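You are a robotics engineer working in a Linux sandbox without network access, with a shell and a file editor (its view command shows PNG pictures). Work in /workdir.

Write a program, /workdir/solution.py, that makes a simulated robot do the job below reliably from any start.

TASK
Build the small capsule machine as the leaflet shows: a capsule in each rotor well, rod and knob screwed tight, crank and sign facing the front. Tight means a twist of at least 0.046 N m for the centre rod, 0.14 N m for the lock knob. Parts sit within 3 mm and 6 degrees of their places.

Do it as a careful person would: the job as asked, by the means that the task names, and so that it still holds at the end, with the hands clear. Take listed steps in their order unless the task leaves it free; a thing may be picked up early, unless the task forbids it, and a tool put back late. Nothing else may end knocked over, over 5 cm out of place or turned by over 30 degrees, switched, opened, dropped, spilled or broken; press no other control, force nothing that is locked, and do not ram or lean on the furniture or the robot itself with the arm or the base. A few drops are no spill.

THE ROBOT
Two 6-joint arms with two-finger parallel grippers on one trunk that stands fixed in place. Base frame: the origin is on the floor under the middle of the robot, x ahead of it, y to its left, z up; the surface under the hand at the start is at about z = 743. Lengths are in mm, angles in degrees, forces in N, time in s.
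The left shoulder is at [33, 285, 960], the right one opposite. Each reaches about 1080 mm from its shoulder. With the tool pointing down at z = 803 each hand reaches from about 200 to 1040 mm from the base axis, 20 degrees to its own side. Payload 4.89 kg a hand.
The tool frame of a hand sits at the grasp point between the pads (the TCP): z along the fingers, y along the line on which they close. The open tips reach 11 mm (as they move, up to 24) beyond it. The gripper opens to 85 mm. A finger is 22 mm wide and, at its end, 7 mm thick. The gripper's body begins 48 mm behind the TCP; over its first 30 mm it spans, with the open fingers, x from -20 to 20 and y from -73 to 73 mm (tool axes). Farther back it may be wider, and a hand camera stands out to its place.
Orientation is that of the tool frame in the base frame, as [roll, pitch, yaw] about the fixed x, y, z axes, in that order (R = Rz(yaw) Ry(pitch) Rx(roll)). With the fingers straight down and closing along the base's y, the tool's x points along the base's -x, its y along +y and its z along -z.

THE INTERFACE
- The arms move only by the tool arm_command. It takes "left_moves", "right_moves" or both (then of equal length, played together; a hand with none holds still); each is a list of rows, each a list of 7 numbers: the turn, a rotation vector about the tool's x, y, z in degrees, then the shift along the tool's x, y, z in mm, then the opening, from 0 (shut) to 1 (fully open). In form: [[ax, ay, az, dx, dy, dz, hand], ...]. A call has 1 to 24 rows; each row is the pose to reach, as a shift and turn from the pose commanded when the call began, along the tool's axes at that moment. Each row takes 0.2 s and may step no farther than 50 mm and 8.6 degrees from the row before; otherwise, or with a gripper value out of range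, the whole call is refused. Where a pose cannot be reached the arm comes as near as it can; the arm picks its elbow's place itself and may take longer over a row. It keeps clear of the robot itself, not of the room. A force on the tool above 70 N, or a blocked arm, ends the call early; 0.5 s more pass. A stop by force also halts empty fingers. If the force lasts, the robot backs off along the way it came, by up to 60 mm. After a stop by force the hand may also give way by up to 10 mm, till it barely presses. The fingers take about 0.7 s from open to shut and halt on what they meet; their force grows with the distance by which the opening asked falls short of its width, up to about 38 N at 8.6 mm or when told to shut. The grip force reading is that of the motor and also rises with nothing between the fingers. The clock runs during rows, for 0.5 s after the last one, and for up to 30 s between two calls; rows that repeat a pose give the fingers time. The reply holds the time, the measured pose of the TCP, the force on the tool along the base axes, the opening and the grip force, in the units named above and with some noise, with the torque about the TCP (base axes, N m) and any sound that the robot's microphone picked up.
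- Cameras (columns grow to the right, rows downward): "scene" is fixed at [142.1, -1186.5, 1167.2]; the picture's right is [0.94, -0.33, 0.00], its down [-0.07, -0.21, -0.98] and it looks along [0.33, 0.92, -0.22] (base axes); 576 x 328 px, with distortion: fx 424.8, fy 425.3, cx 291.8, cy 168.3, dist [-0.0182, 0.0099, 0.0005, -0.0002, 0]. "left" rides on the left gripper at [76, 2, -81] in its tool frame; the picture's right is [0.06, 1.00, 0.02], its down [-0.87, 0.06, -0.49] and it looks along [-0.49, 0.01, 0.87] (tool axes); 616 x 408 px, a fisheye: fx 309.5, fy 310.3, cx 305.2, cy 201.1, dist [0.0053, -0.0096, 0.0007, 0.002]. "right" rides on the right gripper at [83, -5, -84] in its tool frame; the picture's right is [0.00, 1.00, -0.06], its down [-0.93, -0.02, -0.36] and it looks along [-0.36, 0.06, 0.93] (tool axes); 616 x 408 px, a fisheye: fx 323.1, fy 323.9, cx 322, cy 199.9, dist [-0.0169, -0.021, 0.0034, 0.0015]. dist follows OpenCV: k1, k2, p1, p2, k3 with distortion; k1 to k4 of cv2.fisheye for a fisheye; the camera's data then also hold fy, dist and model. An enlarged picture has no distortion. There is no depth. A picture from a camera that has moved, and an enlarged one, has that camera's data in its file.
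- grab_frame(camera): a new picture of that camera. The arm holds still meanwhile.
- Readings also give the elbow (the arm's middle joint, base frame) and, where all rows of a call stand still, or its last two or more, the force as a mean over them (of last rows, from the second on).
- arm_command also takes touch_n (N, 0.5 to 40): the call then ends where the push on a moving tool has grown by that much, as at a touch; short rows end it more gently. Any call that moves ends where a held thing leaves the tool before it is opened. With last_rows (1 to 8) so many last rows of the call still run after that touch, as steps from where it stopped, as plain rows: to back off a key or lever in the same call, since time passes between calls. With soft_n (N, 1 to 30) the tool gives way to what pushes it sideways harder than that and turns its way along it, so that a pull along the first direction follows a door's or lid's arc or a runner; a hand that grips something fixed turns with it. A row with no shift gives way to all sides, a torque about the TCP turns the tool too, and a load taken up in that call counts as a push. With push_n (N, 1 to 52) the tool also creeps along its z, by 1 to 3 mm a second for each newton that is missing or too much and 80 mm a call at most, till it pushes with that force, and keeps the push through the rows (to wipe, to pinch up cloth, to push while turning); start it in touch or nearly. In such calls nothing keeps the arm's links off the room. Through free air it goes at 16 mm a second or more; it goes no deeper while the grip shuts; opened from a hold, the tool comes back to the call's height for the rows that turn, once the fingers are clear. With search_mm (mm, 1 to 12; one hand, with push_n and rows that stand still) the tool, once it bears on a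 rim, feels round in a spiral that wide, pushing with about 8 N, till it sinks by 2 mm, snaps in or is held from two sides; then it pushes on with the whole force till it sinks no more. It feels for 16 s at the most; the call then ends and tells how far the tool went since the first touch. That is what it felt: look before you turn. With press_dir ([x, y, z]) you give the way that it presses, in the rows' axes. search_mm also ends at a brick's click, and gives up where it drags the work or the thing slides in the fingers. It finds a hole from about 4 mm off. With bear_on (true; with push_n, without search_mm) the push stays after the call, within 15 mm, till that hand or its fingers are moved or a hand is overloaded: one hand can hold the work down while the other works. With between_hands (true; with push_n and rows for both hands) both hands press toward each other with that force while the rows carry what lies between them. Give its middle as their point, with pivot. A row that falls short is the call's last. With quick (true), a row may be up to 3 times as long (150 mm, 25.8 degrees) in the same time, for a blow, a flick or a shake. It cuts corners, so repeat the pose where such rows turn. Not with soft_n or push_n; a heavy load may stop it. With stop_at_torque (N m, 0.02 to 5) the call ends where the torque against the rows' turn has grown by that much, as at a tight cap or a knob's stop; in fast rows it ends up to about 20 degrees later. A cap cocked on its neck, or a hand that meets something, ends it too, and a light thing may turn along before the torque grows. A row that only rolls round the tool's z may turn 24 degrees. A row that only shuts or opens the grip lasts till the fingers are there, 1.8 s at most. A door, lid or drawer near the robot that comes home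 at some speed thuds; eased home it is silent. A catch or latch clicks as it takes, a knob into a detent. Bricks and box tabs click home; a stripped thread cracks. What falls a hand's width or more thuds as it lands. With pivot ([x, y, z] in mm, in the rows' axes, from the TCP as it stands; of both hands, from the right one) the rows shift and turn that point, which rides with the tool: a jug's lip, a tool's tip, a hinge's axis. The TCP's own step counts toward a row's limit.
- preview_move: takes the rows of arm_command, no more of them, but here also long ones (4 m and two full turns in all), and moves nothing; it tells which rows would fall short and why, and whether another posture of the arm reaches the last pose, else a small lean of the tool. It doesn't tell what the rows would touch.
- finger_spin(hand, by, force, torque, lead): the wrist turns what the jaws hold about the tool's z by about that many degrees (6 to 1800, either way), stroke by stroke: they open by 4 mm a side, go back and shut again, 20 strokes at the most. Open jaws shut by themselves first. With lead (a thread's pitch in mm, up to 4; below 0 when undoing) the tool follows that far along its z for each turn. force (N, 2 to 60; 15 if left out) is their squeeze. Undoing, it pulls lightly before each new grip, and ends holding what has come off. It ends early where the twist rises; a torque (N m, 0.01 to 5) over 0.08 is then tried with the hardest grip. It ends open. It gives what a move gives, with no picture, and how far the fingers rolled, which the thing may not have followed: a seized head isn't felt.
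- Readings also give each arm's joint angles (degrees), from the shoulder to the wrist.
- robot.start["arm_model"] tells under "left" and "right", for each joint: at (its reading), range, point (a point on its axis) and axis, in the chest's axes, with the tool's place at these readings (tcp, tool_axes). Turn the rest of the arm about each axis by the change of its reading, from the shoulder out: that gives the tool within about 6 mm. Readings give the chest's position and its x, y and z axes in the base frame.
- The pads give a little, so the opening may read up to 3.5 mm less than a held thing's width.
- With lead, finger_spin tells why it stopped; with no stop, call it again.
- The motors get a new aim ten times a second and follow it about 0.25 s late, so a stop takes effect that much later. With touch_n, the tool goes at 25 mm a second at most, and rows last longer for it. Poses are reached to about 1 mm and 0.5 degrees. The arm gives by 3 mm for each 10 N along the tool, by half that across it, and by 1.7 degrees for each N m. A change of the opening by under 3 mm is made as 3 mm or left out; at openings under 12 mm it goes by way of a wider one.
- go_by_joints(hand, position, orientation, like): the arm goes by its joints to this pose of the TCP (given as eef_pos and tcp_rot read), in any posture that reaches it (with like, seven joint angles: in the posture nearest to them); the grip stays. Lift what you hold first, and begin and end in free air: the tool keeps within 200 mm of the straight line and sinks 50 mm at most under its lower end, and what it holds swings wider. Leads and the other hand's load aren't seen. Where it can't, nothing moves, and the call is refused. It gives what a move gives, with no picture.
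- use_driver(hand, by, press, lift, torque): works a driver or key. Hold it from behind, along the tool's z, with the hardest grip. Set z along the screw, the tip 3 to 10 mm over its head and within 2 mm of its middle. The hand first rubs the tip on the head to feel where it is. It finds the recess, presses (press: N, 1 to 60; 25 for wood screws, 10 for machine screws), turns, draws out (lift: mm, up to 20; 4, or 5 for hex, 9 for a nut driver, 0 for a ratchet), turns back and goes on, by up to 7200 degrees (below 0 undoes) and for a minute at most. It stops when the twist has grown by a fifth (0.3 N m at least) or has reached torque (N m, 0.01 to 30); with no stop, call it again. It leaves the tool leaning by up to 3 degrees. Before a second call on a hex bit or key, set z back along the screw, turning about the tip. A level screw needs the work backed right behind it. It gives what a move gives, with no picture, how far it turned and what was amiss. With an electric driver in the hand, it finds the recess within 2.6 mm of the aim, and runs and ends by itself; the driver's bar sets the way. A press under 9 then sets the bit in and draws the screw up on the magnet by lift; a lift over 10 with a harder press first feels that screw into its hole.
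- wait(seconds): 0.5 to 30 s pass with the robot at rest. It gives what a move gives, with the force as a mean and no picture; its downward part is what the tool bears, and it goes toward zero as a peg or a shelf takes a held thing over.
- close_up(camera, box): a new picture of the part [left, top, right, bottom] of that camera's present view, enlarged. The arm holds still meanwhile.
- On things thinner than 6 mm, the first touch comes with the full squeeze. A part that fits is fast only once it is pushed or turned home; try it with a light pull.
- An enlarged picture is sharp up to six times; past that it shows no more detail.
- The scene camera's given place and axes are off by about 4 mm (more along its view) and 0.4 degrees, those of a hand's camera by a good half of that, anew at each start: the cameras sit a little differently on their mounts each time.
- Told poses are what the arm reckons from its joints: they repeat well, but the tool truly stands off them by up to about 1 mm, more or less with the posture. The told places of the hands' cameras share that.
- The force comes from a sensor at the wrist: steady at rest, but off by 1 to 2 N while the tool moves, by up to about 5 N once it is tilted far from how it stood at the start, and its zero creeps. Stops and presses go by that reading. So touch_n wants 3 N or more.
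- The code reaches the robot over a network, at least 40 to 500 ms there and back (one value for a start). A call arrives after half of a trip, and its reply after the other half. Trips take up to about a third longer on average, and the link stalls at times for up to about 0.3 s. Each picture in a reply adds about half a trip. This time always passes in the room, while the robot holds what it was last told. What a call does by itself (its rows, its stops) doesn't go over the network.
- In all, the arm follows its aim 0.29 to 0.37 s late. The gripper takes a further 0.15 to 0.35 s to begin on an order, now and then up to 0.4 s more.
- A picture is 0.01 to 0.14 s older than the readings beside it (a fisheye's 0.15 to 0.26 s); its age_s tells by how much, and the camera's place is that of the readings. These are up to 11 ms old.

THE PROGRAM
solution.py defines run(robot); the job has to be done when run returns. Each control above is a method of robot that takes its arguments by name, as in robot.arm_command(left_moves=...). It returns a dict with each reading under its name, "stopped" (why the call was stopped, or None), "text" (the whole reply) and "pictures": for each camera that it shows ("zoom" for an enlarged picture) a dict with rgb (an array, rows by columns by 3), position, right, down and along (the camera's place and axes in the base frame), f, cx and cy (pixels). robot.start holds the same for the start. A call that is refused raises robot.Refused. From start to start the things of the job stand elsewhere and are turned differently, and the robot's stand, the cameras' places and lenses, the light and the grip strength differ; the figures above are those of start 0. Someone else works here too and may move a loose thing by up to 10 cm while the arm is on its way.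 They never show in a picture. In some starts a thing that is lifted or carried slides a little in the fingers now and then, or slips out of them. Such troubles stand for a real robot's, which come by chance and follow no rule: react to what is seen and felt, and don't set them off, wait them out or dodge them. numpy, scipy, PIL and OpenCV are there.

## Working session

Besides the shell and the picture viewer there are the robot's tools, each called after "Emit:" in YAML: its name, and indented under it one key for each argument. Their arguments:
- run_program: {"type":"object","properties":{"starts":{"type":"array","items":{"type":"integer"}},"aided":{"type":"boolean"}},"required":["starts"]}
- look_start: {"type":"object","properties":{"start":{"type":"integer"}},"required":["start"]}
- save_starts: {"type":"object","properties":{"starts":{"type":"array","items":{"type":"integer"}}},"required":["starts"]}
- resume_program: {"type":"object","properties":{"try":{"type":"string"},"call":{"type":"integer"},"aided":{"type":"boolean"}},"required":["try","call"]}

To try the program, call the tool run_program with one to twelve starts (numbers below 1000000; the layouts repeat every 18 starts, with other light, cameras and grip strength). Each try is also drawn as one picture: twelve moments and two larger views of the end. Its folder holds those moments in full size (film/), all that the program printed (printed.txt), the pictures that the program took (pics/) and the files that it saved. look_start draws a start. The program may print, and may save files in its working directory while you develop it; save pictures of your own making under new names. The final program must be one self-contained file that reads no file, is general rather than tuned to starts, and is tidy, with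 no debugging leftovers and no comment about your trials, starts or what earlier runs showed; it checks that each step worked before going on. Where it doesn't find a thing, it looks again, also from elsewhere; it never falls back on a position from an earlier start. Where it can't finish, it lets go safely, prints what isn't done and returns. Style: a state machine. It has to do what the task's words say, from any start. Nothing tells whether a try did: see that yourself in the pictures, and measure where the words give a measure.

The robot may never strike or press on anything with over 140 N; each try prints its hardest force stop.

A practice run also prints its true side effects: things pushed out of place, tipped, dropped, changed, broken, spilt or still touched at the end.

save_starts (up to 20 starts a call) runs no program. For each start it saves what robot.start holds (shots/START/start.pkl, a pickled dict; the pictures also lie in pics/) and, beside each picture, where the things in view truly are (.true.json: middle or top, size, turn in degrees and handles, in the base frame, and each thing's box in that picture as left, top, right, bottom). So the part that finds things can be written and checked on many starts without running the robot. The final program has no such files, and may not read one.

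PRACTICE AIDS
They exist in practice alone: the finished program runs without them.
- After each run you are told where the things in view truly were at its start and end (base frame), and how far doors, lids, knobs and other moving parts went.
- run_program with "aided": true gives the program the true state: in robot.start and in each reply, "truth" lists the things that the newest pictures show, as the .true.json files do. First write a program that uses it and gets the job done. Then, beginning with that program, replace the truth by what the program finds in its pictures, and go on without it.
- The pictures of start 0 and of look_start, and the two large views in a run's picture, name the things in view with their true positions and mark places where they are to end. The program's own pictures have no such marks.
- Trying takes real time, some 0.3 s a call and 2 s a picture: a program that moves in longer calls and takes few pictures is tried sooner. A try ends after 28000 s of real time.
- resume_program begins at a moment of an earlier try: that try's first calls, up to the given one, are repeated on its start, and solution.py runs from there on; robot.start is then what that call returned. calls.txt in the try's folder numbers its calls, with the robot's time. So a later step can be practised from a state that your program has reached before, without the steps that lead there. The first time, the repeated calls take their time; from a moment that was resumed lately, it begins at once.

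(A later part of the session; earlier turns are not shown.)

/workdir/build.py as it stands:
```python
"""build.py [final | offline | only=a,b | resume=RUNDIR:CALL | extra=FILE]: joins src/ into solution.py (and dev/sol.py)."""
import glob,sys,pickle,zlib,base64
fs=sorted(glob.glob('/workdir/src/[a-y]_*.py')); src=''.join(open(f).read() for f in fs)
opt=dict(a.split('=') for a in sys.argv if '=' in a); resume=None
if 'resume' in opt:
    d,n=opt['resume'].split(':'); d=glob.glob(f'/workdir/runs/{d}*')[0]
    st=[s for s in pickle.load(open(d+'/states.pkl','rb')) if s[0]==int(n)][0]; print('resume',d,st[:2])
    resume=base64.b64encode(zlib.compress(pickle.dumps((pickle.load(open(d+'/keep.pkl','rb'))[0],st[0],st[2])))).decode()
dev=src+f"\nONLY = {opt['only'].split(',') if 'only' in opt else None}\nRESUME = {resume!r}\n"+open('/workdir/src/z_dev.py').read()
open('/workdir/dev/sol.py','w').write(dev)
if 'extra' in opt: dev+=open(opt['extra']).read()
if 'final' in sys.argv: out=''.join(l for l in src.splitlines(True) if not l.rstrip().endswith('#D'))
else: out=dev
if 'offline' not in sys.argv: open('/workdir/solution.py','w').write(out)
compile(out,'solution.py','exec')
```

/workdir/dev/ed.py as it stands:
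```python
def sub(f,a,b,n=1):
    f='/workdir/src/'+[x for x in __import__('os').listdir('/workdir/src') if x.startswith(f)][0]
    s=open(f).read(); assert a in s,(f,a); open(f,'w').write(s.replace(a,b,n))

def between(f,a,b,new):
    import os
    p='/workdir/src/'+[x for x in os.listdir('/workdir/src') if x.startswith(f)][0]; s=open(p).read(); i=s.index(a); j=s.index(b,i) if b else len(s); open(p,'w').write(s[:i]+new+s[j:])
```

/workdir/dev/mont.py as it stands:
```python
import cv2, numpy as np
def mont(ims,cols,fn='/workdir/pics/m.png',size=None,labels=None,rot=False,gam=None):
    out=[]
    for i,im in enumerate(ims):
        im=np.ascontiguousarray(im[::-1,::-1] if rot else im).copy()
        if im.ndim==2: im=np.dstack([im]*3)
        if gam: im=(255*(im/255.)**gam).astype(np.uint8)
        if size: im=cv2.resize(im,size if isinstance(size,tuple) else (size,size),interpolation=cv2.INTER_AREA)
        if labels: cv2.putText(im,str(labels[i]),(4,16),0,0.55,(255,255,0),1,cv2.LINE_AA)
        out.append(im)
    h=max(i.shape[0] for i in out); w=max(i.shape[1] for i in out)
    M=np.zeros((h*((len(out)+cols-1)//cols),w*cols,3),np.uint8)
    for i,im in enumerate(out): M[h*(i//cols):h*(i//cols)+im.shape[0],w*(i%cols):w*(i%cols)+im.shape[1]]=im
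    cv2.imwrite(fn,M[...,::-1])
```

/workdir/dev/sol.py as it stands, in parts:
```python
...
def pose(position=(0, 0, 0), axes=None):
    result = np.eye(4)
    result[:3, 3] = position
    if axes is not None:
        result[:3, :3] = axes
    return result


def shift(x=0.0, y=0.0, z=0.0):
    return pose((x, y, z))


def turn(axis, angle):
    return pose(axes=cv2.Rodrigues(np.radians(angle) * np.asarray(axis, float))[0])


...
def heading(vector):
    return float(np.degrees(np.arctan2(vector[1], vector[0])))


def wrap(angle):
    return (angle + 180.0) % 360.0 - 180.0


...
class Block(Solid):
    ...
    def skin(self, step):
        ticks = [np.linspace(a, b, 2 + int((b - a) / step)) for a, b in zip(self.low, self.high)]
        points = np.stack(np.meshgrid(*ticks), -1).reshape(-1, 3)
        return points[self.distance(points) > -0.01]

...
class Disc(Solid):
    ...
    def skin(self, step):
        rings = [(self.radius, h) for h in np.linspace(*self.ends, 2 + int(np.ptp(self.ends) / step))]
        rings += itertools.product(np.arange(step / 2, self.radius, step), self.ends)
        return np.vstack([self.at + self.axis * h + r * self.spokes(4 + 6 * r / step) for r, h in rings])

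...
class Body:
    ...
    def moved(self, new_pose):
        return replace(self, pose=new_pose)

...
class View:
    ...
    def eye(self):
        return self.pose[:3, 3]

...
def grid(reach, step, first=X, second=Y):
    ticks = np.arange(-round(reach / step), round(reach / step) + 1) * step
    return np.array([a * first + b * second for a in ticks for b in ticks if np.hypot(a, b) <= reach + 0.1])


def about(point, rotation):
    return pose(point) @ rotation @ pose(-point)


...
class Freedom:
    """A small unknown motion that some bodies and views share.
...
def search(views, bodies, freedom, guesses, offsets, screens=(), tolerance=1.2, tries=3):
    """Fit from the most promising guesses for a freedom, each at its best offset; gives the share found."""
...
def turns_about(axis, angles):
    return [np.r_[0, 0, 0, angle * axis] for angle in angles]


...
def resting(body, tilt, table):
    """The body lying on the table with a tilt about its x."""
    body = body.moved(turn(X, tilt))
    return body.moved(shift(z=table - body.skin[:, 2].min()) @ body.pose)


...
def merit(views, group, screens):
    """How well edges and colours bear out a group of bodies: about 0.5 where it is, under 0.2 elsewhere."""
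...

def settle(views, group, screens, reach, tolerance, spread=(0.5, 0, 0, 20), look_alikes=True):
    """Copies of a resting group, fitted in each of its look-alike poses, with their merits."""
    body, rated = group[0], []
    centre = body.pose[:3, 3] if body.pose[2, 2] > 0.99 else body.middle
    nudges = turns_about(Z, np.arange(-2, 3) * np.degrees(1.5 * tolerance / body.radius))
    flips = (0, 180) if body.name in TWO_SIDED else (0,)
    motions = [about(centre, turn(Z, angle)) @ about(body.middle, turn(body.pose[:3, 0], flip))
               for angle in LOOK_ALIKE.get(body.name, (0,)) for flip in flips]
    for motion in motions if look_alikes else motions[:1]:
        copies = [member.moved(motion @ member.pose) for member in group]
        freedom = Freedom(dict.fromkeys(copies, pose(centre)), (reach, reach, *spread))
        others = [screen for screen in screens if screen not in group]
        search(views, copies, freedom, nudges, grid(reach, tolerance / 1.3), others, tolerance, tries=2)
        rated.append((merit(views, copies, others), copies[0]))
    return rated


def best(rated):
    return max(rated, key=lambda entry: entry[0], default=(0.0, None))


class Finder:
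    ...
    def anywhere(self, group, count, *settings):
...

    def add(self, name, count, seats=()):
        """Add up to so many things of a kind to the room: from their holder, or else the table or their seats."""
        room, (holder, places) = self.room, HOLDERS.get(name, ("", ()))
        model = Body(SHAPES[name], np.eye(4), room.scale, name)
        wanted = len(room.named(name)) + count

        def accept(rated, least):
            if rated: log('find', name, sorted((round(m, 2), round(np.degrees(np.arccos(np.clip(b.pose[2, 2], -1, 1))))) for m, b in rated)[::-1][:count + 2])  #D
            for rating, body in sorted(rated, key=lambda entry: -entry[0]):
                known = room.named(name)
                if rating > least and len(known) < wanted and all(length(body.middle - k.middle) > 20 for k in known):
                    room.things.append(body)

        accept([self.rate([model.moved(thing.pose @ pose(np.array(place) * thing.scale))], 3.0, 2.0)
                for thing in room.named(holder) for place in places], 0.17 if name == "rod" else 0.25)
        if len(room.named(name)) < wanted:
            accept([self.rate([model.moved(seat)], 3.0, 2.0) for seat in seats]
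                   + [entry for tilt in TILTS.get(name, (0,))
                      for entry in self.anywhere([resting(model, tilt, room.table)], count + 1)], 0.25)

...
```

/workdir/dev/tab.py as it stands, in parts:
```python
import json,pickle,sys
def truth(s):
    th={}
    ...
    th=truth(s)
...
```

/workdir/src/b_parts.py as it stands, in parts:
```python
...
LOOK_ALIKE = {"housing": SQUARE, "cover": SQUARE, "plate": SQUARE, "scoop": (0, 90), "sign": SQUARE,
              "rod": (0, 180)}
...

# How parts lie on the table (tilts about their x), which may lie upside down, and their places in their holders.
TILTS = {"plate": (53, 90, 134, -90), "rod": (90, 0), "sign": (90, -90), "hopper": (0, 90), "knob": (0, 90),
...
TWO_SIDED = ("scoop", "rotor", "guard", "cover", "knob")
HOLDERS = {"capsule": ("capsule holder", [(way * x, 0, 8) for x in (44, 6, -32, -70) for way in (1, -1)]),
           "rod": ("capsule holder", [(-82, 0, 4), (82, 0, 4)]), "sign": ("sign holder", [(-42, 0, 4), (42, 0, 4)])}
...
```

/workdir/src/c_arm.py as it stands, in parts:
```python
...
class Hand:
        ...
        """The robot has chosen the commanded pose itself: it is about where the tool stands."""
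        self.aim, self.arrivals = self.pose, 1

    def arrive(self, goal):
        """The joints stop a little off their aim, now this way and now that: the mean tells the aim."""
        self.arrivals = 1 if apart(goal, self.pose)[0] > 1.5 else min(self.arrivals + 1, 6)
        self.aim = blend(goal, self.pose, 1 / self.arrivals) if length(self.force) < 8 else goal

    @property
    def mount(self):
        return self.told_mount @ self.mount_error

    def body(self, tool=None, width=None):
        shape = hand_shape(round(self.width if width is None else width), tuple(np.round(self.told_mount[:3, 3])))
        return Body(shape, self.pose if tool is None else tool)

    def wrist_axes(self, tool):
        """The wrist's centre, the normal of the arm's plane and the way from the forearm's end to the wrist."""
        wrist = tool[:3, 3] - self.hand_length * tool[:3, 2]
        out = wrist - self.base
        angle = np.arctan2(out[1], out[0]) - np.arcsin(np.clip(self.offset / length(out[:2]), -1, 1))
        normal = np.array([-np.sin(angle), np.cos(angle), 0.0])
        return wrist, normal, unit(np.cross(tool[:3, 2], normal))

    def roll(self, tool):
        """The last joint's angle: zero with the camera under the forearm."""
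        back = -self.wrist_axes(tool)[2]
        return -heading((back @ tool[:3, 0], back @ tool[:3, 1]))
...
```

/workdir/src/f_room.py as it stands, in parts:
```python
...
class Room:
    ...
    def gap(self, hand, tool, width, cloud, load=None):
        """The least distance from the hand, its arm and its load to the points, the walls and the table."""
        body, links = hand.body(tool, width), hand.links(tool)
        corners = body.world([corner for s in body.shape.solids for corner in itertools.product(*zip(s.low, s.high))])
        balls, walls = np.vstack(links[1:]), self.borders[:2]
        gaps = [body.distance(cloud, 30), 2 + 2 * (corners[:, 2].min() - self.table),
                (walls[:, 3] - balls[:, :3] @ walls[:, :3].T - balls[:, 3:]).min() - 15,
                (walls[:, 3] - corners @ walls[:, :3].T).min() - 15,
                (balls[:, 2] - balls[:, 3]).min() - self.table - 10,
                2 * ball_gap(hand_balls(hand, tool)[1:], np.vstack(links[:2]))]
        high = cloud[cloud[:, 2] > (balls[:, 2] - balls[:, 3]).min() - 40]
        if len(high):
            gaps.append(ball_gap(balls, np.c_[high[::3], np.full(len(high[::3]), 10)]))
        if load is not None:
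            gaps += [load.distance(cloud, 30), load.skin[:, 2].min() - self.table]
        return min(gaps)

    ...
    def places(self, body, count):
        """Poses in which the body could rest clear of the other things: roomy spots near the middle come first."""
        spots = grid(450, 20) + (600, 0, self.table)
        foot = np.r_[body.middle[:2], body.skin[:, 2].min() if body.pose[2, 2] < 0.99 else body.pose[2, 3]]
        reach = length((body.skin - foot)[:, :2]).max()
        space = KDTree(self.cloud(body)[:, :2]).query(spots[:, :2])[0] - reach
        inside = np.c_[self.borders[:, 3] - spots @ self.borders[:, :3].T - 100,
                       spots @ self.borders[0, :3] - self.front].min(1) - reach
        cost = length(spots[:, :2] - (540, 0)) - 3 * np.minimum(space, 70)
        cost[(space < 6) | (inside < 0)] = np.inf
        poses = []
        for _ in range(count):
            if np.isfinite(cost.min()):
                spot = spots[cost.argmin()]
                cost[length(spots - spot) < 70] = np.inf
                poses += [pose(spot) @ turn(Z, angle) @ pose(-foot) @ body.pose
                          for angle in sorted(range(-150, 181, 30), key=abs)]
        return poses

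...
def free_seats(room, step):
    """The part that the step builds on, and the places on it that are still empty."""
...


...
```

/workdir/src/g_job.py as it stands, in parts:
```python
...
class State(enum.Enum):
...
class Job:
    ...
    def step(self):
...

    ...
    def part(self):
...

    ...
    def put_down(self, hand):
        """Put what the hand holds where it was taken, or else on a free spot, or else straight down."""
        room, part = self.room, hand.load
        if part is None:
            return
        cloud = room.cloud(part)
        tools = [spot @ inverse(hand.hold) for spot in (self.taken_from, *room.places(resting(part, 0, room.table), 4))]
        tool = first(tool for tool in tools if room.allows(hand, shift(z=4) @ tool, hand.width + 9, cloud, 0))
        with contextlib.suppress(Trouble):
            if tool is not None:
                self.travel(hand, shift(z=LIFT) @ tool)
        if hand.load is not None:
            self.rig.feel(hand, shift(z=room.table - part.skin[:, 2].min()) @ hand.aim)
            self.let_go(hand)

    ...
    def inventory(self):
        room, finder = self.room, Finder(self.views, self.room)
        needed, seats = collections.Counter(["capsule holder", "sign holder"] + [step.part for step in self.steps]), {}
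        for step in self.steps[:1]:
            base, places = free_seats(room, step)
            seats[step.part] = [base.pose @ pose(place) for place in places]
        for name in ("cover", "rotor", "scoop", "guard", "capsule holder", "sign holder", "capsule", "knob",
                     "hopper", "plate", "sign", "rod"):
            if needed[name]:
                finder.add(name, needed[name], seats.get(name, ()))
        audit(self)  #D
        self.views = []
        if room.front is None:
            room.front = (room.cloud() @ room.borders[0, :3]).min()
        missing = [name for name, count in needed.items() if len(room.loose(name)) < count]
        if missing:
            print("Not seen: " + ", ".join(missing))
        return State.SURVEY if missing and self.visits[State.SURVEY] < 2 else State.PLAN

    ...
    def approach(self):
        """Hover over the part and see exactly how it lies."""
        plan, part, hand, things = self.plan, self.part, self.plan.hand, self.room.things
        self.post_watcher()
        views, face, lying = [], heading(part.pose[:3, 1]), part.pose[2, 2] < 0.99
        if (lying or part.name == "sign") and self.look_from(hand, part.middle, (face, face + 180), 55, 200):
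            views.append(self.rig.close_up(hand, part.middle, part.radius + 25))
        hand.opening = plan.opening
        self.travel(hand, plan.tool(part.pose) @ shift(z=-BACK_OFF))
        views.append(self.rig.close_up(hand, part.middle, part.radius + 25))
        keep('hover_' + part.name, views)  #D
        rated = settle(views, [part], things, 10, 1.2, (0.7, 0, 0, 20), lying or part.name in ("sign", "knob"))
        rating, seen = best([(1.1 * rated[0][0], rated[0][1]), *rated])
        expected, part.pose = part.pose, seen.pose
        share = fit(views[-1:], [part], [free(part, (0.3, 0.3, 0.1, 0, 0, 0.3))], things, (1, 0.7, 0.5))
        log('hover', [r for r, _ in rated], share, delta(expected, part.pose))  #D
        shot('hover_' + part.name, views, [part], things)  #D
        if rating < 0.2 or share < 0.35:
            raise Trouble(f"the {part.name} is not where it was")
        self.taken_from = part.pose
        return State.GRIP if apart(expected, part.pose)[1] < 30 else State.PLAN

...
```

```bash
cd /workdir; cat dev/t6.py; echo ------; cat dev/t10.py; echo -----; cat dev/ld.py; echo ----; cat dev/t_plan.py; echo ---; cat dev/lg.sh; cat dev/ov.py; cat dev/ed.py; free -m
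```

```text
from data import *
import sys,sol
if '-v' not in sys.argv: sol.log=lambda *a:None
sol.audit=lambda j:None
def cmp(job,b):
    T=[x for x in job.truth if x.name==b.name]
    if not T: return f'{b.name[:3]}?'
    x=min(T,key=lambda x:length(x.middle-b.middle)); sym={'housing':360,'cover':360,'plate':360,'leaflet':360,'rotor':90,'hopper':90,'knob':1,'guard':1,'rod':1,'capsule':1,'sign':360}.get(b.name,180)
    da=(heading(b.pose[:3,0])-heading(x.pose[:3,0])+sym/2)%sym-sym/2; d=length(x.middle-b.middle)
    return (b.name[0]+b.name[-1]+f'!({d:.0f},{da:.0f})' if d>4 or abs(da)>4 else '')
if __name__=='__main__':
  for r in [a for a in sys.argv[1:] if a!='-v'] or RUNS:
    t=time.time(); out=[]
    job,views=survey(r); room=job.room; room.things=[]; room.table=743; room.borders=table_borders(views,743)
    job.housing=Body(SHAPES["housing"], shift(z=743), 0.96, "housing"); job.room.machine={job.housing:np.eye(4)}
    F=Finder(views,room); m,leaf=F.leaflet(); out.append(f'leaf{m:.2f}'+(cmp(job,leaf) if leaf else 'NONE')); room.things+=[leaf]*int(m>.2)
    m,H=best(F.anywhere([job.housing],2,8.0,4.0,(8,0,0,20,0.04))); out.append(f'hou{m:.2f}'+cmp(job,H)+f' {H.scale:.3f} z{H.pose[2,3]:.0f}')
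    things=room.things
    job,views=calibrated(r); room=job.room
    if r=='009_start7': room.scale,room.table=.922,737.5
    out.append(f'({room.scale:.3f} {room.table:.0f})')
    job.housing=[x for x in job.truth if x.name=='housing'][0]; job.room.machine={job.housing:np.eye(4)}
    room.things=things+[job.housing]; job.views=views; job.steps=list(STEPS)
    job.inventory()
    out+=[cmp(job,b) for b in room.things[2:]]
    print(r[4:],room.borders[:,3],' '.join(filter(None,out)),len(room.things),f'{time.time()-t:.0f}s',flush=True)
------
from data import *
import resource,sol
m=lambda t:print(t,resource.getrusage(resource.RUSAGE_SELF).ru_maxrss//1000,round(time.process_time()))
sol.log=lambda *a:None
job,views=survey('014_start76'); room=job.room; m('load')
room.borders=table_borders(views,743); m('borders'); room.things=[]
F=Finder(views,room); F.leaflet(); m('leaf')
job.housing=Body(SHAPES["housing"], shift(z=743), 0.96, "housing")
_,H=best(F.anywhere([job.housing],2,8.0,4.0,(8,0,0,20,0.04))); m('housing')
room.table=745.8; room.scale=.938; job.room.machine={H:np.eye(4)}; room.things=[H]; job.views=views; job.inventory(); m('inv')
print([{k:(v.nbytes>>20) for k,v in w.edge_maps.items()} for w in views])
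job,K=state_at('014_start85',123,'CARRY'); room=job.room; h=job.plan.hand; o=job.rig.other(h)
print(h.pose[:3,3],o.pose[:3,3],o.pose[:3,2]); goal=job.plan.stations()[0]@inverse(h.hold); way=room.route(h,goal)
print([w[:3,3] for w in way]); print([round(room.arm_gap(h,t)) for a,b in zip([h.aim]+way,way) for t in h.path(a,b,20)])
-----
"""Rebuild a Job from a run's keep.pkl."""
from sol import *
import glob
class R:
    Refused=Exception
def load(run):
    d=glob.glob(f'/workdir/runs/{run}*')[0]
    return pickle.load(open(d+'/keep.pkl','rb'))
def job_at(K,e):
    r=R(); s=K[0]
    r.start=dict(s['start']); r.start['pictures']={h:dict(p,rgb=np.zeros((408,616,3),np.uint8) if 'shape' not in p else np.zeros(p['shape'],np.uint8)) for h,p in s['pics'].items()}
    job=Job(r); job.room.table=e['table']; job.room.things=[]; job.room.machine={}
    for n,p,sc,m,ispart in e['things']:
        b=Body(SHAPES[n],p.copy(),sc,n); job.room.things.append(b)
        if n=='housing': job.housing=b
        if m: job.room.machine[b]=None
        if ispart: job.plan=Plan(b,None,None)
    job.room.machine={b:inverse(job.housing.pose)@b.pose for b in sorted(job.room.machine or [job.housing],key=lambda b:b.name!='housing')}
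    for h,m in zip(job.rig.hands,e['mounts']): h.mount_error=m
    views=[]
    for v in e['views']:
        for h,(p,w) in zip(job.rig.hands,v['hands']): h.pose=h.aim=p; h.width=h.opening=w
        views.append(View(dict(v['pic'],rgb=cv2.imdecode(v['jpg'],1)),job.rig.hands[HANDS.index(v['hand'])],job.rig.hands))
    return job,views
def state_at(run,call,name=None):
    d=glob.glob(f'/workdir/runs/{run}*')[0]; K=load(run); job,_=job_at(K,dict(table=743,things=[],mounts=[],views=[]))
    st=[s for s in pickle.load(open(d+'/states.pkl','rb')) if s[0]<=call and name in (None,s[1])][-1]; restore(job,st[2]); return job,K
----
from sol import *
import tab,sys
class R:
    Refused=Exception
def world(s):
    r=R(); r.start=pickle.load(open(f'/workdir/shots/{s}/start.pkl','rb'))
    job=Job(r); T={}
    for k in [s,s+18]+{0:[180000],1:[900001]}.get(s,[]):
        th=tab.truth(k)
        for n in set(t['name'] for t in th):
            if n not in T: T[n]=[t for t in th if t['name']==n]
    H=T['machine housing'][0]; job.room.table=H['foot_top_z'][0]
    job.room.things=[truth_body(t,H['size'][0]/116) for v in T.values() for t in v]
    job.housing=job.room.named('housing')[0]; job.room.machine={job.housing:np.eye(4)}; job.room.scale=job.housing.scale
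    return job
if __name__=='__main__':
  import sol; sol.log=lambda *a:None
  for s in map(int,sys.argv[1:]):
    job=world(s); out=[]; t=time.time(); room=job.room
    room.borders=table_borders([View(job.rig.robot.start['pictures'][h.name],h,job.rig.hands) for h in job.rig.hands],743); room.front=(room.cloud()@room.borders[0,:3]).min()
    while job.steps and len(out)<25:
        st=job.step
        try: job.make_plan()
        except Trouble: out.append(st.part.upper()+'!'); break
        p=job.plan
        if p.onward: out.append('<over>'); p=job.plan=p.onward
        if p.base is None: job.visits[State.SET_DOWN]+=1; job.part.pose=p.seat; out.append(f'[{job.part.name}:{p.hand.name[0]}>{p.seat[0,3]:.0f},{p.seat[1,3]:.0f}/{heading(p.seat[:3,0]):.0f}]'); continue
        out.append(f"{st.part[:2]}:{p.hand.name[0]}"); job.room.machine[job.part]=pose((job.room.machine[p.base]@p.seat)[:3,3]); job.visits.clear(); job.steps.pop(0)
    print(s,' '.join(out),round(time.time()-t),flush=True)
---
#!/bin/bash
# lg.sh RUN FROM TO : compact log
awk -v a=${2:-0} -v b=${3:-9999} '$1+0>=a && $1+0<=b' /workdir/runs/$1*/log.txt | grep -v "r -- " | sed -E 's/^ *([0-9]+) +[0-9]+s +[0-9]+r +/\1 /; s/-0\.00/0/g; s/0\.00/0/g; s/(0\.[0-9][0-9])0/\1/g; s/([ :\[-])0\./\1./g' | cut -c1-${4:-200}
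import sys,glob,cv2
from mont import mont
d=glob.glob(f'/workdir/runs/{sys.argv[1]}*')[0]
fs=sorted(f for p in sys.argv[2:] for f in glob.glob(f'{d}/o*{p}*.jpg'))
ims=[];lab=[]
for f in fs:
    im=cv2.imread(f)[...,::-1]
    for i in range(im.shape[1]//616): ims.append(im[:,616*i:616*i+616]); lab.append(f.split('/')[-1][1:-4])
n=len(ims); cols=2 if n<=2 else 3 if n<=6 else 4 if n<=12 else 6
mont(ims,cols,size=616 if n<=2 else 500 if n<=6 else 400 if n<=12 else 300,labels=lab)
def sub(f,a,b,n=1):
    f='/workdir/src/'+[x for x in __import__('os').listdir('/workdir/src') if x.startswith(f)][0]
    s=open(f).read(); assert a in s,(f,a); open(f,'w').write(s.replace(a,b,n))

def between(f,a,b,new):
    import os
    p='/workdir/src/'+[x for x in os.listdir('/workdir/src') if x.startswith(f)][0]; s=open(p).read(); i=s.index(a); j=s.index(b,i) if b else len(s); open(p,'w').write(s[:i]+new+s[j:])
               total        used        free      shared  buff/cache   available
Mem:            3983         341        3468          13         395        3642
Swap:              0           0           0
```

```bash
cd /workdir/dev; export OMP_NUM_THREADS=1; cat data.py; head -10 t10.py > t10b.py; (python3 t10b.py > /tmp/t10.txt 2>&1 &) ; timeout 550 python3 t6.py 012_start36 012_start37 012_start38 012_start39 012_start40 012_start41 2>&1 | tail -20; cat /tmp/t10.txt
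```

```text
"""Datasets: start(s) -> job, views (2 start views, truth things in job.truth); survey(run) -> same with survey views."""
from ld import *
import t_plan,os
_W={}
def truth(s):
    l=s%18
    if l not in _W: j=t_plan.world(l); _W[l]=(j.room.things,j.room.table)
    return [b.moved(b.pose) for b in _W[l][0]],_W[l][1]
def start(s):
    r=R(); r.start=pickle.load(open(f'/workdir/shots/{s}/start.pkl','rb')); job=Job(r)
    job.truth,job.true_table=truth(s)
    return job,[View(r.start['pictures'][h.name],h,job.rig.hands) for h in job.rig.hands]
def survey(run):
    K=load(run); job,views=job_at(K,[e for e in K if e['tag']=='survey'][0]); job.truth,job.true_table=truth(int(run.split('start')[1]))
    return job,views
RUNS=['009_start7','009_start12']+[f'012_start{s}' for s in (36,37,38,40,42,44,45,46,47,49)]
def calibrated(r):
    job,views=survey(r); room=job.room
    room.borders=table_borders(views,743)
    line=[l for l in open(glob.glob(f'/workdir/runs/{r}*')[0]+'/log.txt') if ' calib ' in l][0].split(' calib ')[1]
    n=[float(x) for x in line.translate(str.maketrans('[]()','    ')).split()]
    room.scale,room.table=n[1],n[4]
    for v in views: v.pose=v.pose@twist(np.array(n[5:11] if v.hand.name=='left' else n[11:17]))
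    return job,views
def crop(v,b,half=45,size=250,others=()):
    c=v.pixels(b.middle); k=size/(2*half); M=np.array([[k,0,size/2-k*c[0]],[0,k,size/2-k*c[1]]])
    im=cv2.warpAffine(v.rgb,M,(size,size),flags=cv2.INTER_CUBIC)
    for x,col in [(b,(255,0,0))]+[(o,(0,255,0)) for o in others]:
        for u in v.pixels(x.world(v.edges(x)[::2,:3]))*k+M[:,2]: cv2.circle(im,tuple(int(a) for a in u),1,col,-1)
    return im
start36 [1035.  690.  615.] leaf0.57 hou0.59 0.932 z744 (0.934 743) 17 42s
start37 [1060.  575. 1050.] leaf0.51lt!(6,0) hou0.49hg!(5,-1) 0.968 z742 (0.983 739) pe!(5,-1) 17 47s
start38 [1055.  745.  535.] leaf0.48lea? hou0.43hg!(4,0) 0.958 z736 (0.942 733) pe!(204,-100) 17 43s
Traceback (most recent call last):
  File "/workdir/dev/t6.py", line 14, in <module>
    job,views=survey(r); room=job.room; room.things=[]; room.table=743; room.borders=table_borders(views,743)
              ~~~~~~^^^
  File "/workdir/dev/data.py", line 14, in survey
    K=load(run); job,views=job_at(K,[e for e in K if e['tag']=='survey'][0]); job.truth,job.true_table=truth(int(run.split('start')[1]))
                                    ~~~~~~~~~~~~~~~~~~~~~~~~~~~~~~~~~~~~^^^
IndexError: list index out of range
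load 106 0
borders 197 1
leaf 303 10
housing 361 15
inv 398 39
```

```bash
cd /workdir/dev; export OMP_NUM_THREADS=1; (python3 t6.py -v 012_start38 012_start40 012_start42 012_start44 012_start45 013_start54 013_start56 > /tmp/a.txt 2>&1 &) ; timeout 570 python3 t6.py -v 012_start46 012_start47 012_start49 013_start59 013_start61 014_start75 014_start76 014_start82 > /tmp/b.txt 2>&1; sleep 5; cat /tmp/a.txt /tmp/b.txt | grep -E "plate|knob|^start|Error|sign \(|rod|hopper" | cut -c1-160
```

```text
  0     0s   34r find knob ((0.650 0) (0.190 90) (0.160 180))
  0     0s   37r find hopper ((0.340 0) (0.190 90) (0.180 90))
  0     0s   43r find plate ((0.570 0) (0.530 53) (0.480 134))
  0     0s   43r find sign ((0.490 0) (0.180 0))
  0     0s   44r find rod ((0.240 0) (0.010 0))
start38 [1055.  745.  535.] leaf0.48lea? hou0.43hg!(4,0) 0.958 z736 (0.942 733) pe!(204,-100) 17 44s
  0     0s   74r find knob ((0.620 180) (0.250 0) (0.200 90))
  0     0s   78r find hopper ((0.370 0) (0.200 90) (0.130 0))
  0     0s   83r find plate ((0.530 53) (0.480 134) (0.330 0))
  0     0s   84r find sign ((0.560 0) (0.150 0))
  0     0s   84r find rod ((0.300 0) (0.060 0))
start40 [1050.  645.  665.] leaf0.46lea? hou0.52 0.942 z748 (0.945 745) 17 41s
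  0     0s  115r find knob ((0.580 180) (0.160 180) (0.110 90))
  0     0s  117r find hopper ((0.350 0) (0.200 90) (0.150 90))
  0     0s  123r find plate ((0.670 53) (0.640 134) (0.490 0))
  0     0s  123r find sign ((0.360 0) (0.120 0))
  0     0s  124r find rod ((0.270 0) (0.020 0))
start42 [1005.  590.  700.] leaf0.49 hou0.54 0.945 z735 (0.933 737) rr!(2,4) pe!(10,-1) 17 39s
  0     0s  153r find knob ((0.570 180) (0.160 180) (0.150 90))
  0     0s  156r find hopper ((0.420 0) (0.230 90) (0.210 90))
  0     0s  162r find plate ((0.560 53) (0.550 134) (0.280 90))
  0     0s  162r find sign ((0.500 0) (0.210 0))
  0     0s  163r find rod ((0.310 0) (0.080 0))
start44 [1040.  595.  695.] leaf0.48lt!(9,0) hou0.60hg!(6,-0) 0.981 z745 (0.995 738) sig? 17 39s
  0     0s  193r find knob ((0.620 0) (0.210 90) (0.140 0))
  0     0s  196r find hopper ((0.400 0) (0.230 90) (0.190 0))
  0     0s  202r find plate ((0.600 53) (0.550 134) (0.470 90))
  0     0s  202r find sign ((0.460 0) (0.110 0))
  0     0s  203r find rod ((0.250 0) (0.030 0))
start45 [1185.  640.  635.] leaf0.57lea? hou0.42hg!(9,-0) 0.933 z744 (0.942 734) pe!(7,-0) 17 40s
  0     0s  232r find knob ((0.550 0) (0.180 90) (0.160 90))
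  0     0s  235r find hopper ((0.380 0) (0.160 90) (0.140 0))
  0     0s  240r find plate ((0.510 53) (0.480 134) (0.380 0))
  0     0s  241r find sign ((0.380 0) (0.160 0))
  0     0s  241r find rod ((0.280 0) (0.120 0))
start54 [1030.  685.  620.] leaf0.58 hou0.55 0.929 z743 (0.925 743) 17 38s
  0     0s  273r find knob ((0.660 0) (0.140 180) (0.140 90))
  0     0s  276r find hopper ((0.480 0) (0.300 90) (0.290 90))
  0     0s  282r find plate ((0.590 53) (0.560 134) (0.380 0))
  0     0s  283r find sign ((0.430 0) (0.120 0))
  0     0s  284r find rod ((0.260 0) (0.000 0))
start56 [1050.  750.  530.] leaf0.50lea? hou0.35hg!(7,-0) 0.942 z740 (0.944 733) pe!(9,0) 17 43s
  0     0s   34r find knob ((0.600 180) (0.120 0) (0.100 90))
  0     0s   38r find hopper ((0.350 0) (0.200 90) (0.170 90))
  0     0s   43r find plate ((0.540 53) (0.480 134) (0.360 90))
  0     0s   44r find sign ((0.510 0) (0.110 0))
  0     0s   45r find rod ((0.310 0) (-0.000 0))
start46 [1165.  865.  495.] leaf0.67lea? hou0.44hg!(6,0) 0.960 z744 (0.952 749) 17 45s
  0     0s   76r find knob ((0.590 180) (0.180 90) (0.170 90))
  0     0s   80r find hopper ((0.450 0) (0.250 90) (0.240 90))
  0     0s   85r find plate ((0.620 53) (0.590 134) (0.400 0))
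  0     0s   86r find sign ((0.480 0) (0.060 0))
  0     0s   86r find rod ((0.290 0) (0.030 0))
start47 [1115.  635.  675.] leaf0.56lea? hou0.53hg!(5,0) 0.940 z751 (0.944 747) 17 41s
  0     0s  114r find knob ((0.610 0) (0.170 0) (0.140 90))
  0     0s  116r find hopper ((0.450 0) (0.270 90) (0.250 90))
  0     0s  121r find plate ((0.610 53) (0.570 134) (0.540 134))
  0     0s  121r find sign ((0.400 0) (0.160 0))
  0     0s  122r find rod ((0.310 0) (0.050 0))
start49 [1040.  655.  635.] leaf0.52lea? hou0.41hg!(7,0) 0.966 z741 (0.963 739) 17 36s
  0     0s  152r find knob ((0.580 0) (0.210 90) (0.150 180))
  0     0s  155r find hopper ((0.390 0) (0.210 90) (0.200 90))
  0     0s  160r find plate ((0.530 53) (0.440 0) (0.390 134))
  0     0s  161r find sign ((0.430 0) (0.080 0))
  0     0s  161r find rod ((0.250 0) (0.040 0))
start59 [1085.  585.  705.] leaf0.52lea? hou0.50hg!(4,1) 0.986 z737 (0.975 742) rd!(4,-0) 17 40s
  0     0s  194r find knob ((0.600 0) (0.240 90) (0.230 90))
  0     0s  197r find hopper ((0.330 0) (0.230 90) (0.150 90))
  0     0s  203r find plate ((0.420 53) (0.390 134) (0.310 0))
  0     0s  204r find sign ((0.340 0) (0.120 0))
  0     0s  204r find rod ((0.280 0) (0.080 0))
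start61 [1065.  765.  530.] leaf0.44lea? hou0.47hg!(9,-0) 0.932 z746 (0.946 735) rr!(4,0) pe!(8,0) 17 43s
  0     0s  232r find knob ((0.570 180) (0.230 90) (0.190 90))
  0     0s  235r find hopper ((0.420 0) (0.240 90) (0.190 0))
  0     0s  240r find plate ((0.520 53) (0.510 0) (0.460 134))
  0     0s  240r find sign ((0.430 0) (0.180 0))
  0     0s  241r find rod ((0.290 0) (0.060 0))
start75 [990. 545. 745.] leaf0.49lt!(11,-0) hou0.57 0.976 z733 (0.967 733) sig? 17 36s
  0     0s  270r find knob ((0.580 0) (0.230 90) (0.200 90))
  0     0s  273r find hopper ((0.440 0) (0.260 90) (0.140 90))
  0     0s  279r find plate ((0.580 53) (0.530 134) (0.310 0))
  0     0s  279r find sign ((0.480 0) (0.240 0))
  0     0s  280r find rod ((0.290 0) (0.090 0))
start76 [1050.  640.  660.] leaf0.51lea? hou0.57hg!(5,0) 0.948 z742 (0.938 746) pe!(4,-0) 17 39s
  0     0s  311r find knob ((0.590 0) (0.140 180) (0.050 90))
  0     0s  314r find hopper ((0.300 0) (0.210 90) (0.170 0))
  0     0s  320r find plate ((0.520 53) (0.480 134) (0.350 90))
  0     0s  321r find sign ((0.420 0) (0.160 0))
  0     0s  321r find rod ((0.290 0) (0.020 0))
start82 [1165.  880.  480.] leaf0.46lea? hou0.34hg!(6,-0) 0.954 z750 (0.954 747) 17 41s
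```

```bash
cd /workdir/dev; export OMP_NUM_THREADS=1; python3 - <<'E'
import tab,collections
c=collections.defaultdict(collections.Counter)
for s in list(range(36))+[180000,900001]:
    for t in tab.truth(s): c[t['name']][round(t['tilt'])]+=1
for k,v in c.items(): print(k,dict(v))
print([t for t in tab.truth(0) if t['name'] in('lock knob','rotor guard','centre rod')])
E
python3 ov.py 014_start76 hover_knob work_knob check_knob
```

```text
capsule holder {0: 36}
capsule hopper {0: 38}
capsule rotor {0: 38}
centre rod {0: 38}
coin plate {53: 38}
header sign {0: 38}
hopper cover {0: 38}
lock knob {0: 38}
machine housing {0: 38}
mini capsule {0: 152}
prize scoop {0: 38}
rotor guard {0: 38}
slotted holder {0: 27}
leaflet {0: 13}
[{'name': 'centre rod', 'centre': [700.0, 84.0, 791.0], 'size': [11.0, 11.0, 87.0], 'yaw': -56.0, 'tilt': 0, 'foot_top_z': [747.0, 834.0], 'box': [506, 214, 541, 247]}, {'name': 'lock knob', 'centre': [515.0, 243.0, 753.0], 'size': [28.0, 28.0, 19.0], 'yaw': 104.0, 'tilt': 0, 'foot_top_z': [743.0, 763.0], 'box': [581, 94, 600, 116]}, {'name': 'rotor guard', 'centre': [490.0, 325.0, 753.0], 'size': [44.0, 42.0, 18.0], 'yaw': 116.0, 'tilt': 0, 'foot_top_z': [743.0, 762.0], 'box': [602, 82, 624, 114]}]
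```

View /workdir/pics/m.png

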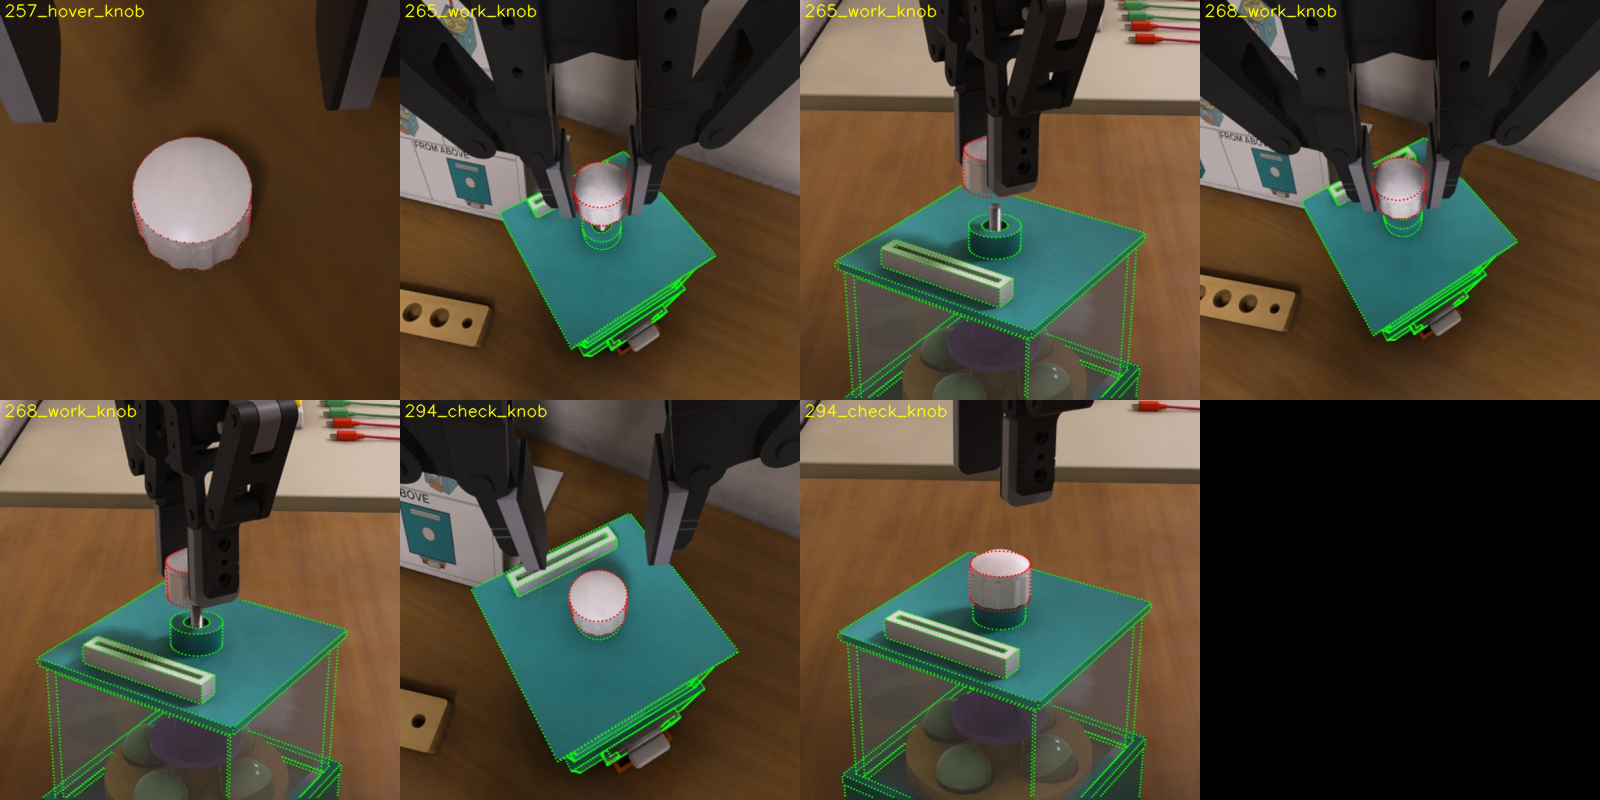

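```bash
cd /workdir/dev; export OMP_NUM_THREADS=1; python3 - <<'E'
from ed import *
between('b_','# How parts lie on the table','HOLDERS = ','''# How parts lie on the table, as tilts about their x: the usual one first, and those that look alike in pairs.
EITHER_FACE = (0, 180)
TILTS = {"plate": [(53, 134), (90,), (-90,)], "scoop": [EITHER_FACE], "rotor": [EITHER_FACE], "rod": [(90,), (0,)],
         "guard": [EITHER_FACE, (129,)], "hopper": [(0,), (90,)], "cover": [EITHER_FACE], "knob": [(0,), (90,)],
         "sign": [(90, -90)]}
''')
sub('a_','''    @property
    def radius(self):
        return self.shape.radius * self.scale
''','''    @property
    def radius(self):
        return self.shape.radius * self.scale

    @property
    def tilt(self):
        return heading((self.pose[2, 2], self.pose[2, 1]))

    @property
    def bottom(self):
        return self.skin[:, 2].min()
''')
between('e_','def settle(','def best(','''def look_alikes(body, centre):
    """The motions after which a resting body looks much the same, each with how likely it is to lie so."""
    flips = [(np.eye(4), 1.0)]
    for pair in TILTS.get(body.name, ()):
        for now, then, odds in ((pair[0], pair[-1], 0.9), (pair[-1], pair[0], 1.1)):
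            if now != then and abs(wrap(body.tilt - now)) < 10:
                flip = about(body.middle, turn(Z, 180) @ turn(body.pose[:3, 0], then - now))
                flips.append((shift(z=body.bottom - body.moved(flip @ body.pose).bottom) @ flip, odds))
    return [(about(centre, turn(Z, angle)) @ flip, odds)
            for flip, odds in flips for angle in LOOK_ALIKE.get(body.name, (0,))]


def settle(views, group, screens, reach, tolerance, spread=(0.5, 0, 0, 20), in_doubt=True):
    """Copies of a resting group with their merits: fitted as it lies and, in doubt, in its look-alike poses."""
    body, rated = group[0], []
    centre = body.pose[:3, 3] if body.pose[2, 2] > 0.99 else body.middle
    nudges = turns_about(Z, np.arange(-2, 3) * np.degrees(1.5 * tolerance / body.radius))
    for motion, odds in look_alikes(body, centre)[:None if in_doubt else 1]:
        copies = [member.moved(motion @ member.pose) for member in group]
        freedom = Freedom(dict.fromkeys(copies, pose(centre)), (reach, reach, *spread))
        others = [screen for screen in screens if screen not in group]
        search(views, copies, freedom, nudges, grid(reach, tolerance / 1.3), others, tolerance, tries=2)
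        rated.append((odds * merit(views, copies, others), copies[0]))
    return rated


''')
sub('e_','''                   + [entry for tilt in TILTS.get(name, (0,))
                      for entry in self.anywhere([resting(model, tilt, room.table)], count + 1)], 0.25)''','''                   + [(rating * (0.85 if rank else 1), body) for rank, tilts in enumerate(TILTS.get(name, [(0,)]))
                      for rating, body in self.anywhere([resting(model, tilts[0], room.table)], count + 1)], 0.25)''')
sub('e_','shift(z=table - body.skin[:, 2].min()) @ body.pose','shift(z=table - body.bottom) @ body.pose')
sub('f_','load.skin[:, 2].min() - self.table','load.bottom - self.table')
sub('f_','body.skin[:, 2].min() if body.pose','body.bottom if body.pose')
sub('g_','room.table - part.skin[:, 2].min()','room.table - part.bottom')
sub('g_','''        for step in self.steps[:1]:
            base, places = free_seats(room, step)
            seats[step.part] = [base.pose @ pose(place) for place in places]''','''        if self.visits[State.ALIGN]:
            base, places = free_seats(room, self.step)
            seats[self.step.part] = [base.pose @ pose(place) for place in places]''')
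E
cd ..; python3 build.py; cd dev; (python3 t6.py -v 012_start38 012_start44 > /tmp/a.txt 2>&1 &) ; timeout 570 python3 t6.py -v 013_start61 014_start75 > /tmp/b.txt 2>&1; sleep 8; cat /tmp/a.txt /tmp/b.txt | cut -c1-160
```

```text
  0     0s   22r find cover ((0.600 0) (0.280 0))
  0     0s   25r find rotor ((0.590 0) (0.200 0))
  0     0s   27r find scoop ((0.500 0) (0.330 180))
  0     0s   28r find guard ((0.500 0) (0.160 129) (0.100 129))
  0     0s   30r find capsule holder ((0.470 0) (0.250 0))
  0     0s   31r find sign holder ((0.520 0) (0.430 0))
  0     0s   32r find capsule ((0.610 0) (0.570 0) (0.550 0) (0.100 0) (0.100 0) (0.070 0))
  0     0s   33r find capsule ((0.660 0) (0.190 0) (0.030 0) (0.030 0) (0.030 0))
  0     0s   34r find knob ((0.650 0) (0.160 90) (0.160 0))
  0     0s   37r find hopper ((0.340 0) (0.160 90) (0.150 90))
  0     0s   42r find plate ((0.530 53) (0.370 90) (0.200 53))
  0     0s   42r find sign ((0.490 0) (0.180 0))
  0     0s   43r find rod ((0.240 0) (0.010 0))
start38 [1055.  745.  535.] leaf0.48lea? hou0.43hg!(4,0) 0.958 z736 (0.942 733) pe!(13,-0) 17 43s
  0     0s   63r find cover ((0.670 0) (0.360 0))
  0     0s   66r find rotor ((0.560 0) (0.130 0))
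  0     0s   67r find scoop ((0.440 0) (0.200 0))
  0     0s   69r find guard ((0.500 0) (0.200 129) (0.170 129))
  0     0s   71r find capsule holder ((0.520 0) (0.440 0))
  0     0s   73r find sign holder ((0.520 0) (0.410 0))
  0     0s   73r find capsule ((0.540 0) (0.520 0) (0.520 0) (0.490 0) (0.120 0) (0.080 0))
  0     0s   74r find knob ((0.570 0) (0.150 0) (0.130 90))
  0     0s   77r find hopper ((0.420 0) (0.200 90) (0.200 0))
  0     0s   83r find plate ((0.560 53) (0.240 90) (0.190 90))
  0     0s   83r find sign ((0.500 0) (0.210 0))
  0     0s   84r find rod ((0.310 0) (0.080 0))
start44 [1040.  595.  695.] leaf0.48lt!(9,0) hou0.60hg!(6,-0) 0.981 z745 (0.995 738) sig? 17 41s
  0     0s   22r find cover ((0.620 0) (0.150 0))
  0     0s   25r find rotor ((0.410 180) (0.190 0))
  0     0s   27r find scoop ((0.460 0) (0.260 0))
  0     0s   29r find guard ((0.400 180) (0.220 129) (0.150 129))
  0     0s   31r find capsule holder ((0.560 0) (0.460 0))
  0     0s   32r find sign holder ((0.500 0) (0.400 0))
  0     0s   33r find capsule ((0.450 0) (0.440 0) (0.380 0) (0.290 0) (0.080 0) (0.050 0))
  0     0s   34r find knob ((0.600 0) (0.210 90) (0.200 90))
  0     0s   37r find hopper ((0.330 0) (0.190 90) (0.130 90))
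  0     0s   42r find plate ((0.420 53) (0.250 53) (0.210 90))
  0     0s   42r find sign ((0.340 0) (0.120 0))
  0     0s   43r find rod ((0.280 0) (0.080 0))
start61 [1065.  765.  530.] leaf0.44lea? hou0.47hg!(9,-0) 0.932 z746 (0.946 735) rr!(4,0) pe!(8,0) 17 43s
  0     0s   61r find cover ((0.630 0) (0.240 0))
  0     0s   63r find rotor ((0.570 0) (0.150 180))
  0     0s   65r find scoop ((0.420 0) (0.200 0))
  0     0s   66r find guard ((0.490 0) (0.170 129) (0.080 129))
  0     0s   68r find capsule holder ((0.620 0) (0.450 0))
  0     0s   70r find sign holder ((0.540 0) (0.430 0))
  0     0s   70r find capsule ((0.530 0) (0.510 0) (0.470 0) (0.440 0) (0.240 0) (0.220 0))
  0     0s   71r find knob ((0.570 0) (0.200 90) (0.160 90))
  0     0s   75r find hopper ((0.420 0) (0.210 90) (0.190 0))
  0     0s   79r find plate ((0.520 53) (0.360 53) (0.240 90))
  0     0s   79r find sign ((0.430 0) (0.180 0))
  0     0s   80r find rod ((0.290 0) (0.060 0))
start75 [990. 545. 745.] leaf0.49lt!(11,-0) hou0.57 0.976 z733 (0.967 733) sig? 17 37s
```

```bash
cd /workdir/dev; export OMP_NUM_THREADS=1; python3 - <<'E'
from ed import *
between('e_','def look_alikes(','def best(','''def flips(body):
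    """The motions that lay a resting body on another face on which it looks much the same."""
    for pair in TILTS.get(body.name, ()):
        for now, then in itertools.permutations(pair, 2):
            if abs(wrap(body.tilt - now)) < 10:
                flip = about(body.middle, turn(Z, 180) @ turn(body.pose[:3, 0], then - now))
                yield shift(z=body.bottom - body.moved(flip @ body.pose).bottom) @ flip


def settle(views, group, screens, reach, tolerance, spread=(0.5, 0, 0, 20), turns=None, flip_odds=0.8):
    """Copies of a resting group with their merits: fitted as it lies and in its look-alike poses."""
    body, rated = group[0], []
    centre = body.pose[:3, 3] if body.pose[2, 2] > 0.99 else body.middle
    nudges = turns_about(Z, np.arange(-2, 3) * np.degrees(1.5 * tolerance / body.radius))
    faces = [(np.eye(4), 1.0)] + [(flip, flip_odds) for flip in flips(body)]
    for (flip, odds), angle in itertools.product(faces, turns or LOOK_ALIKE.get(body.name, (0,))):
        copies = [member.moved(about(centre, turn(Z, angle)) @ flip @ member.pose) for member in group]
        freedom = Freedom(dict.fromkeys(copies, pose(centre)), (reach, reach, *spread))
        others = [screen for screen in screens if screen not in group]
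        search(views, copies, freedom, nudges, grid(reach, tolerance / 1.3), others, tolerance, tries=2)
        rated.append((odds * merit(views, copies, others), copies[0]))
    return rated


''')
sub('g_','''(0.7, 0, 0, 20), lying or part.name in ("sign", "knob"))''','''(0.7, 0, 0, 20), (0,) * (len(views) == 1), 1.0)''')
E
cd ..; python3 build.py
```

```text
(no output)
```

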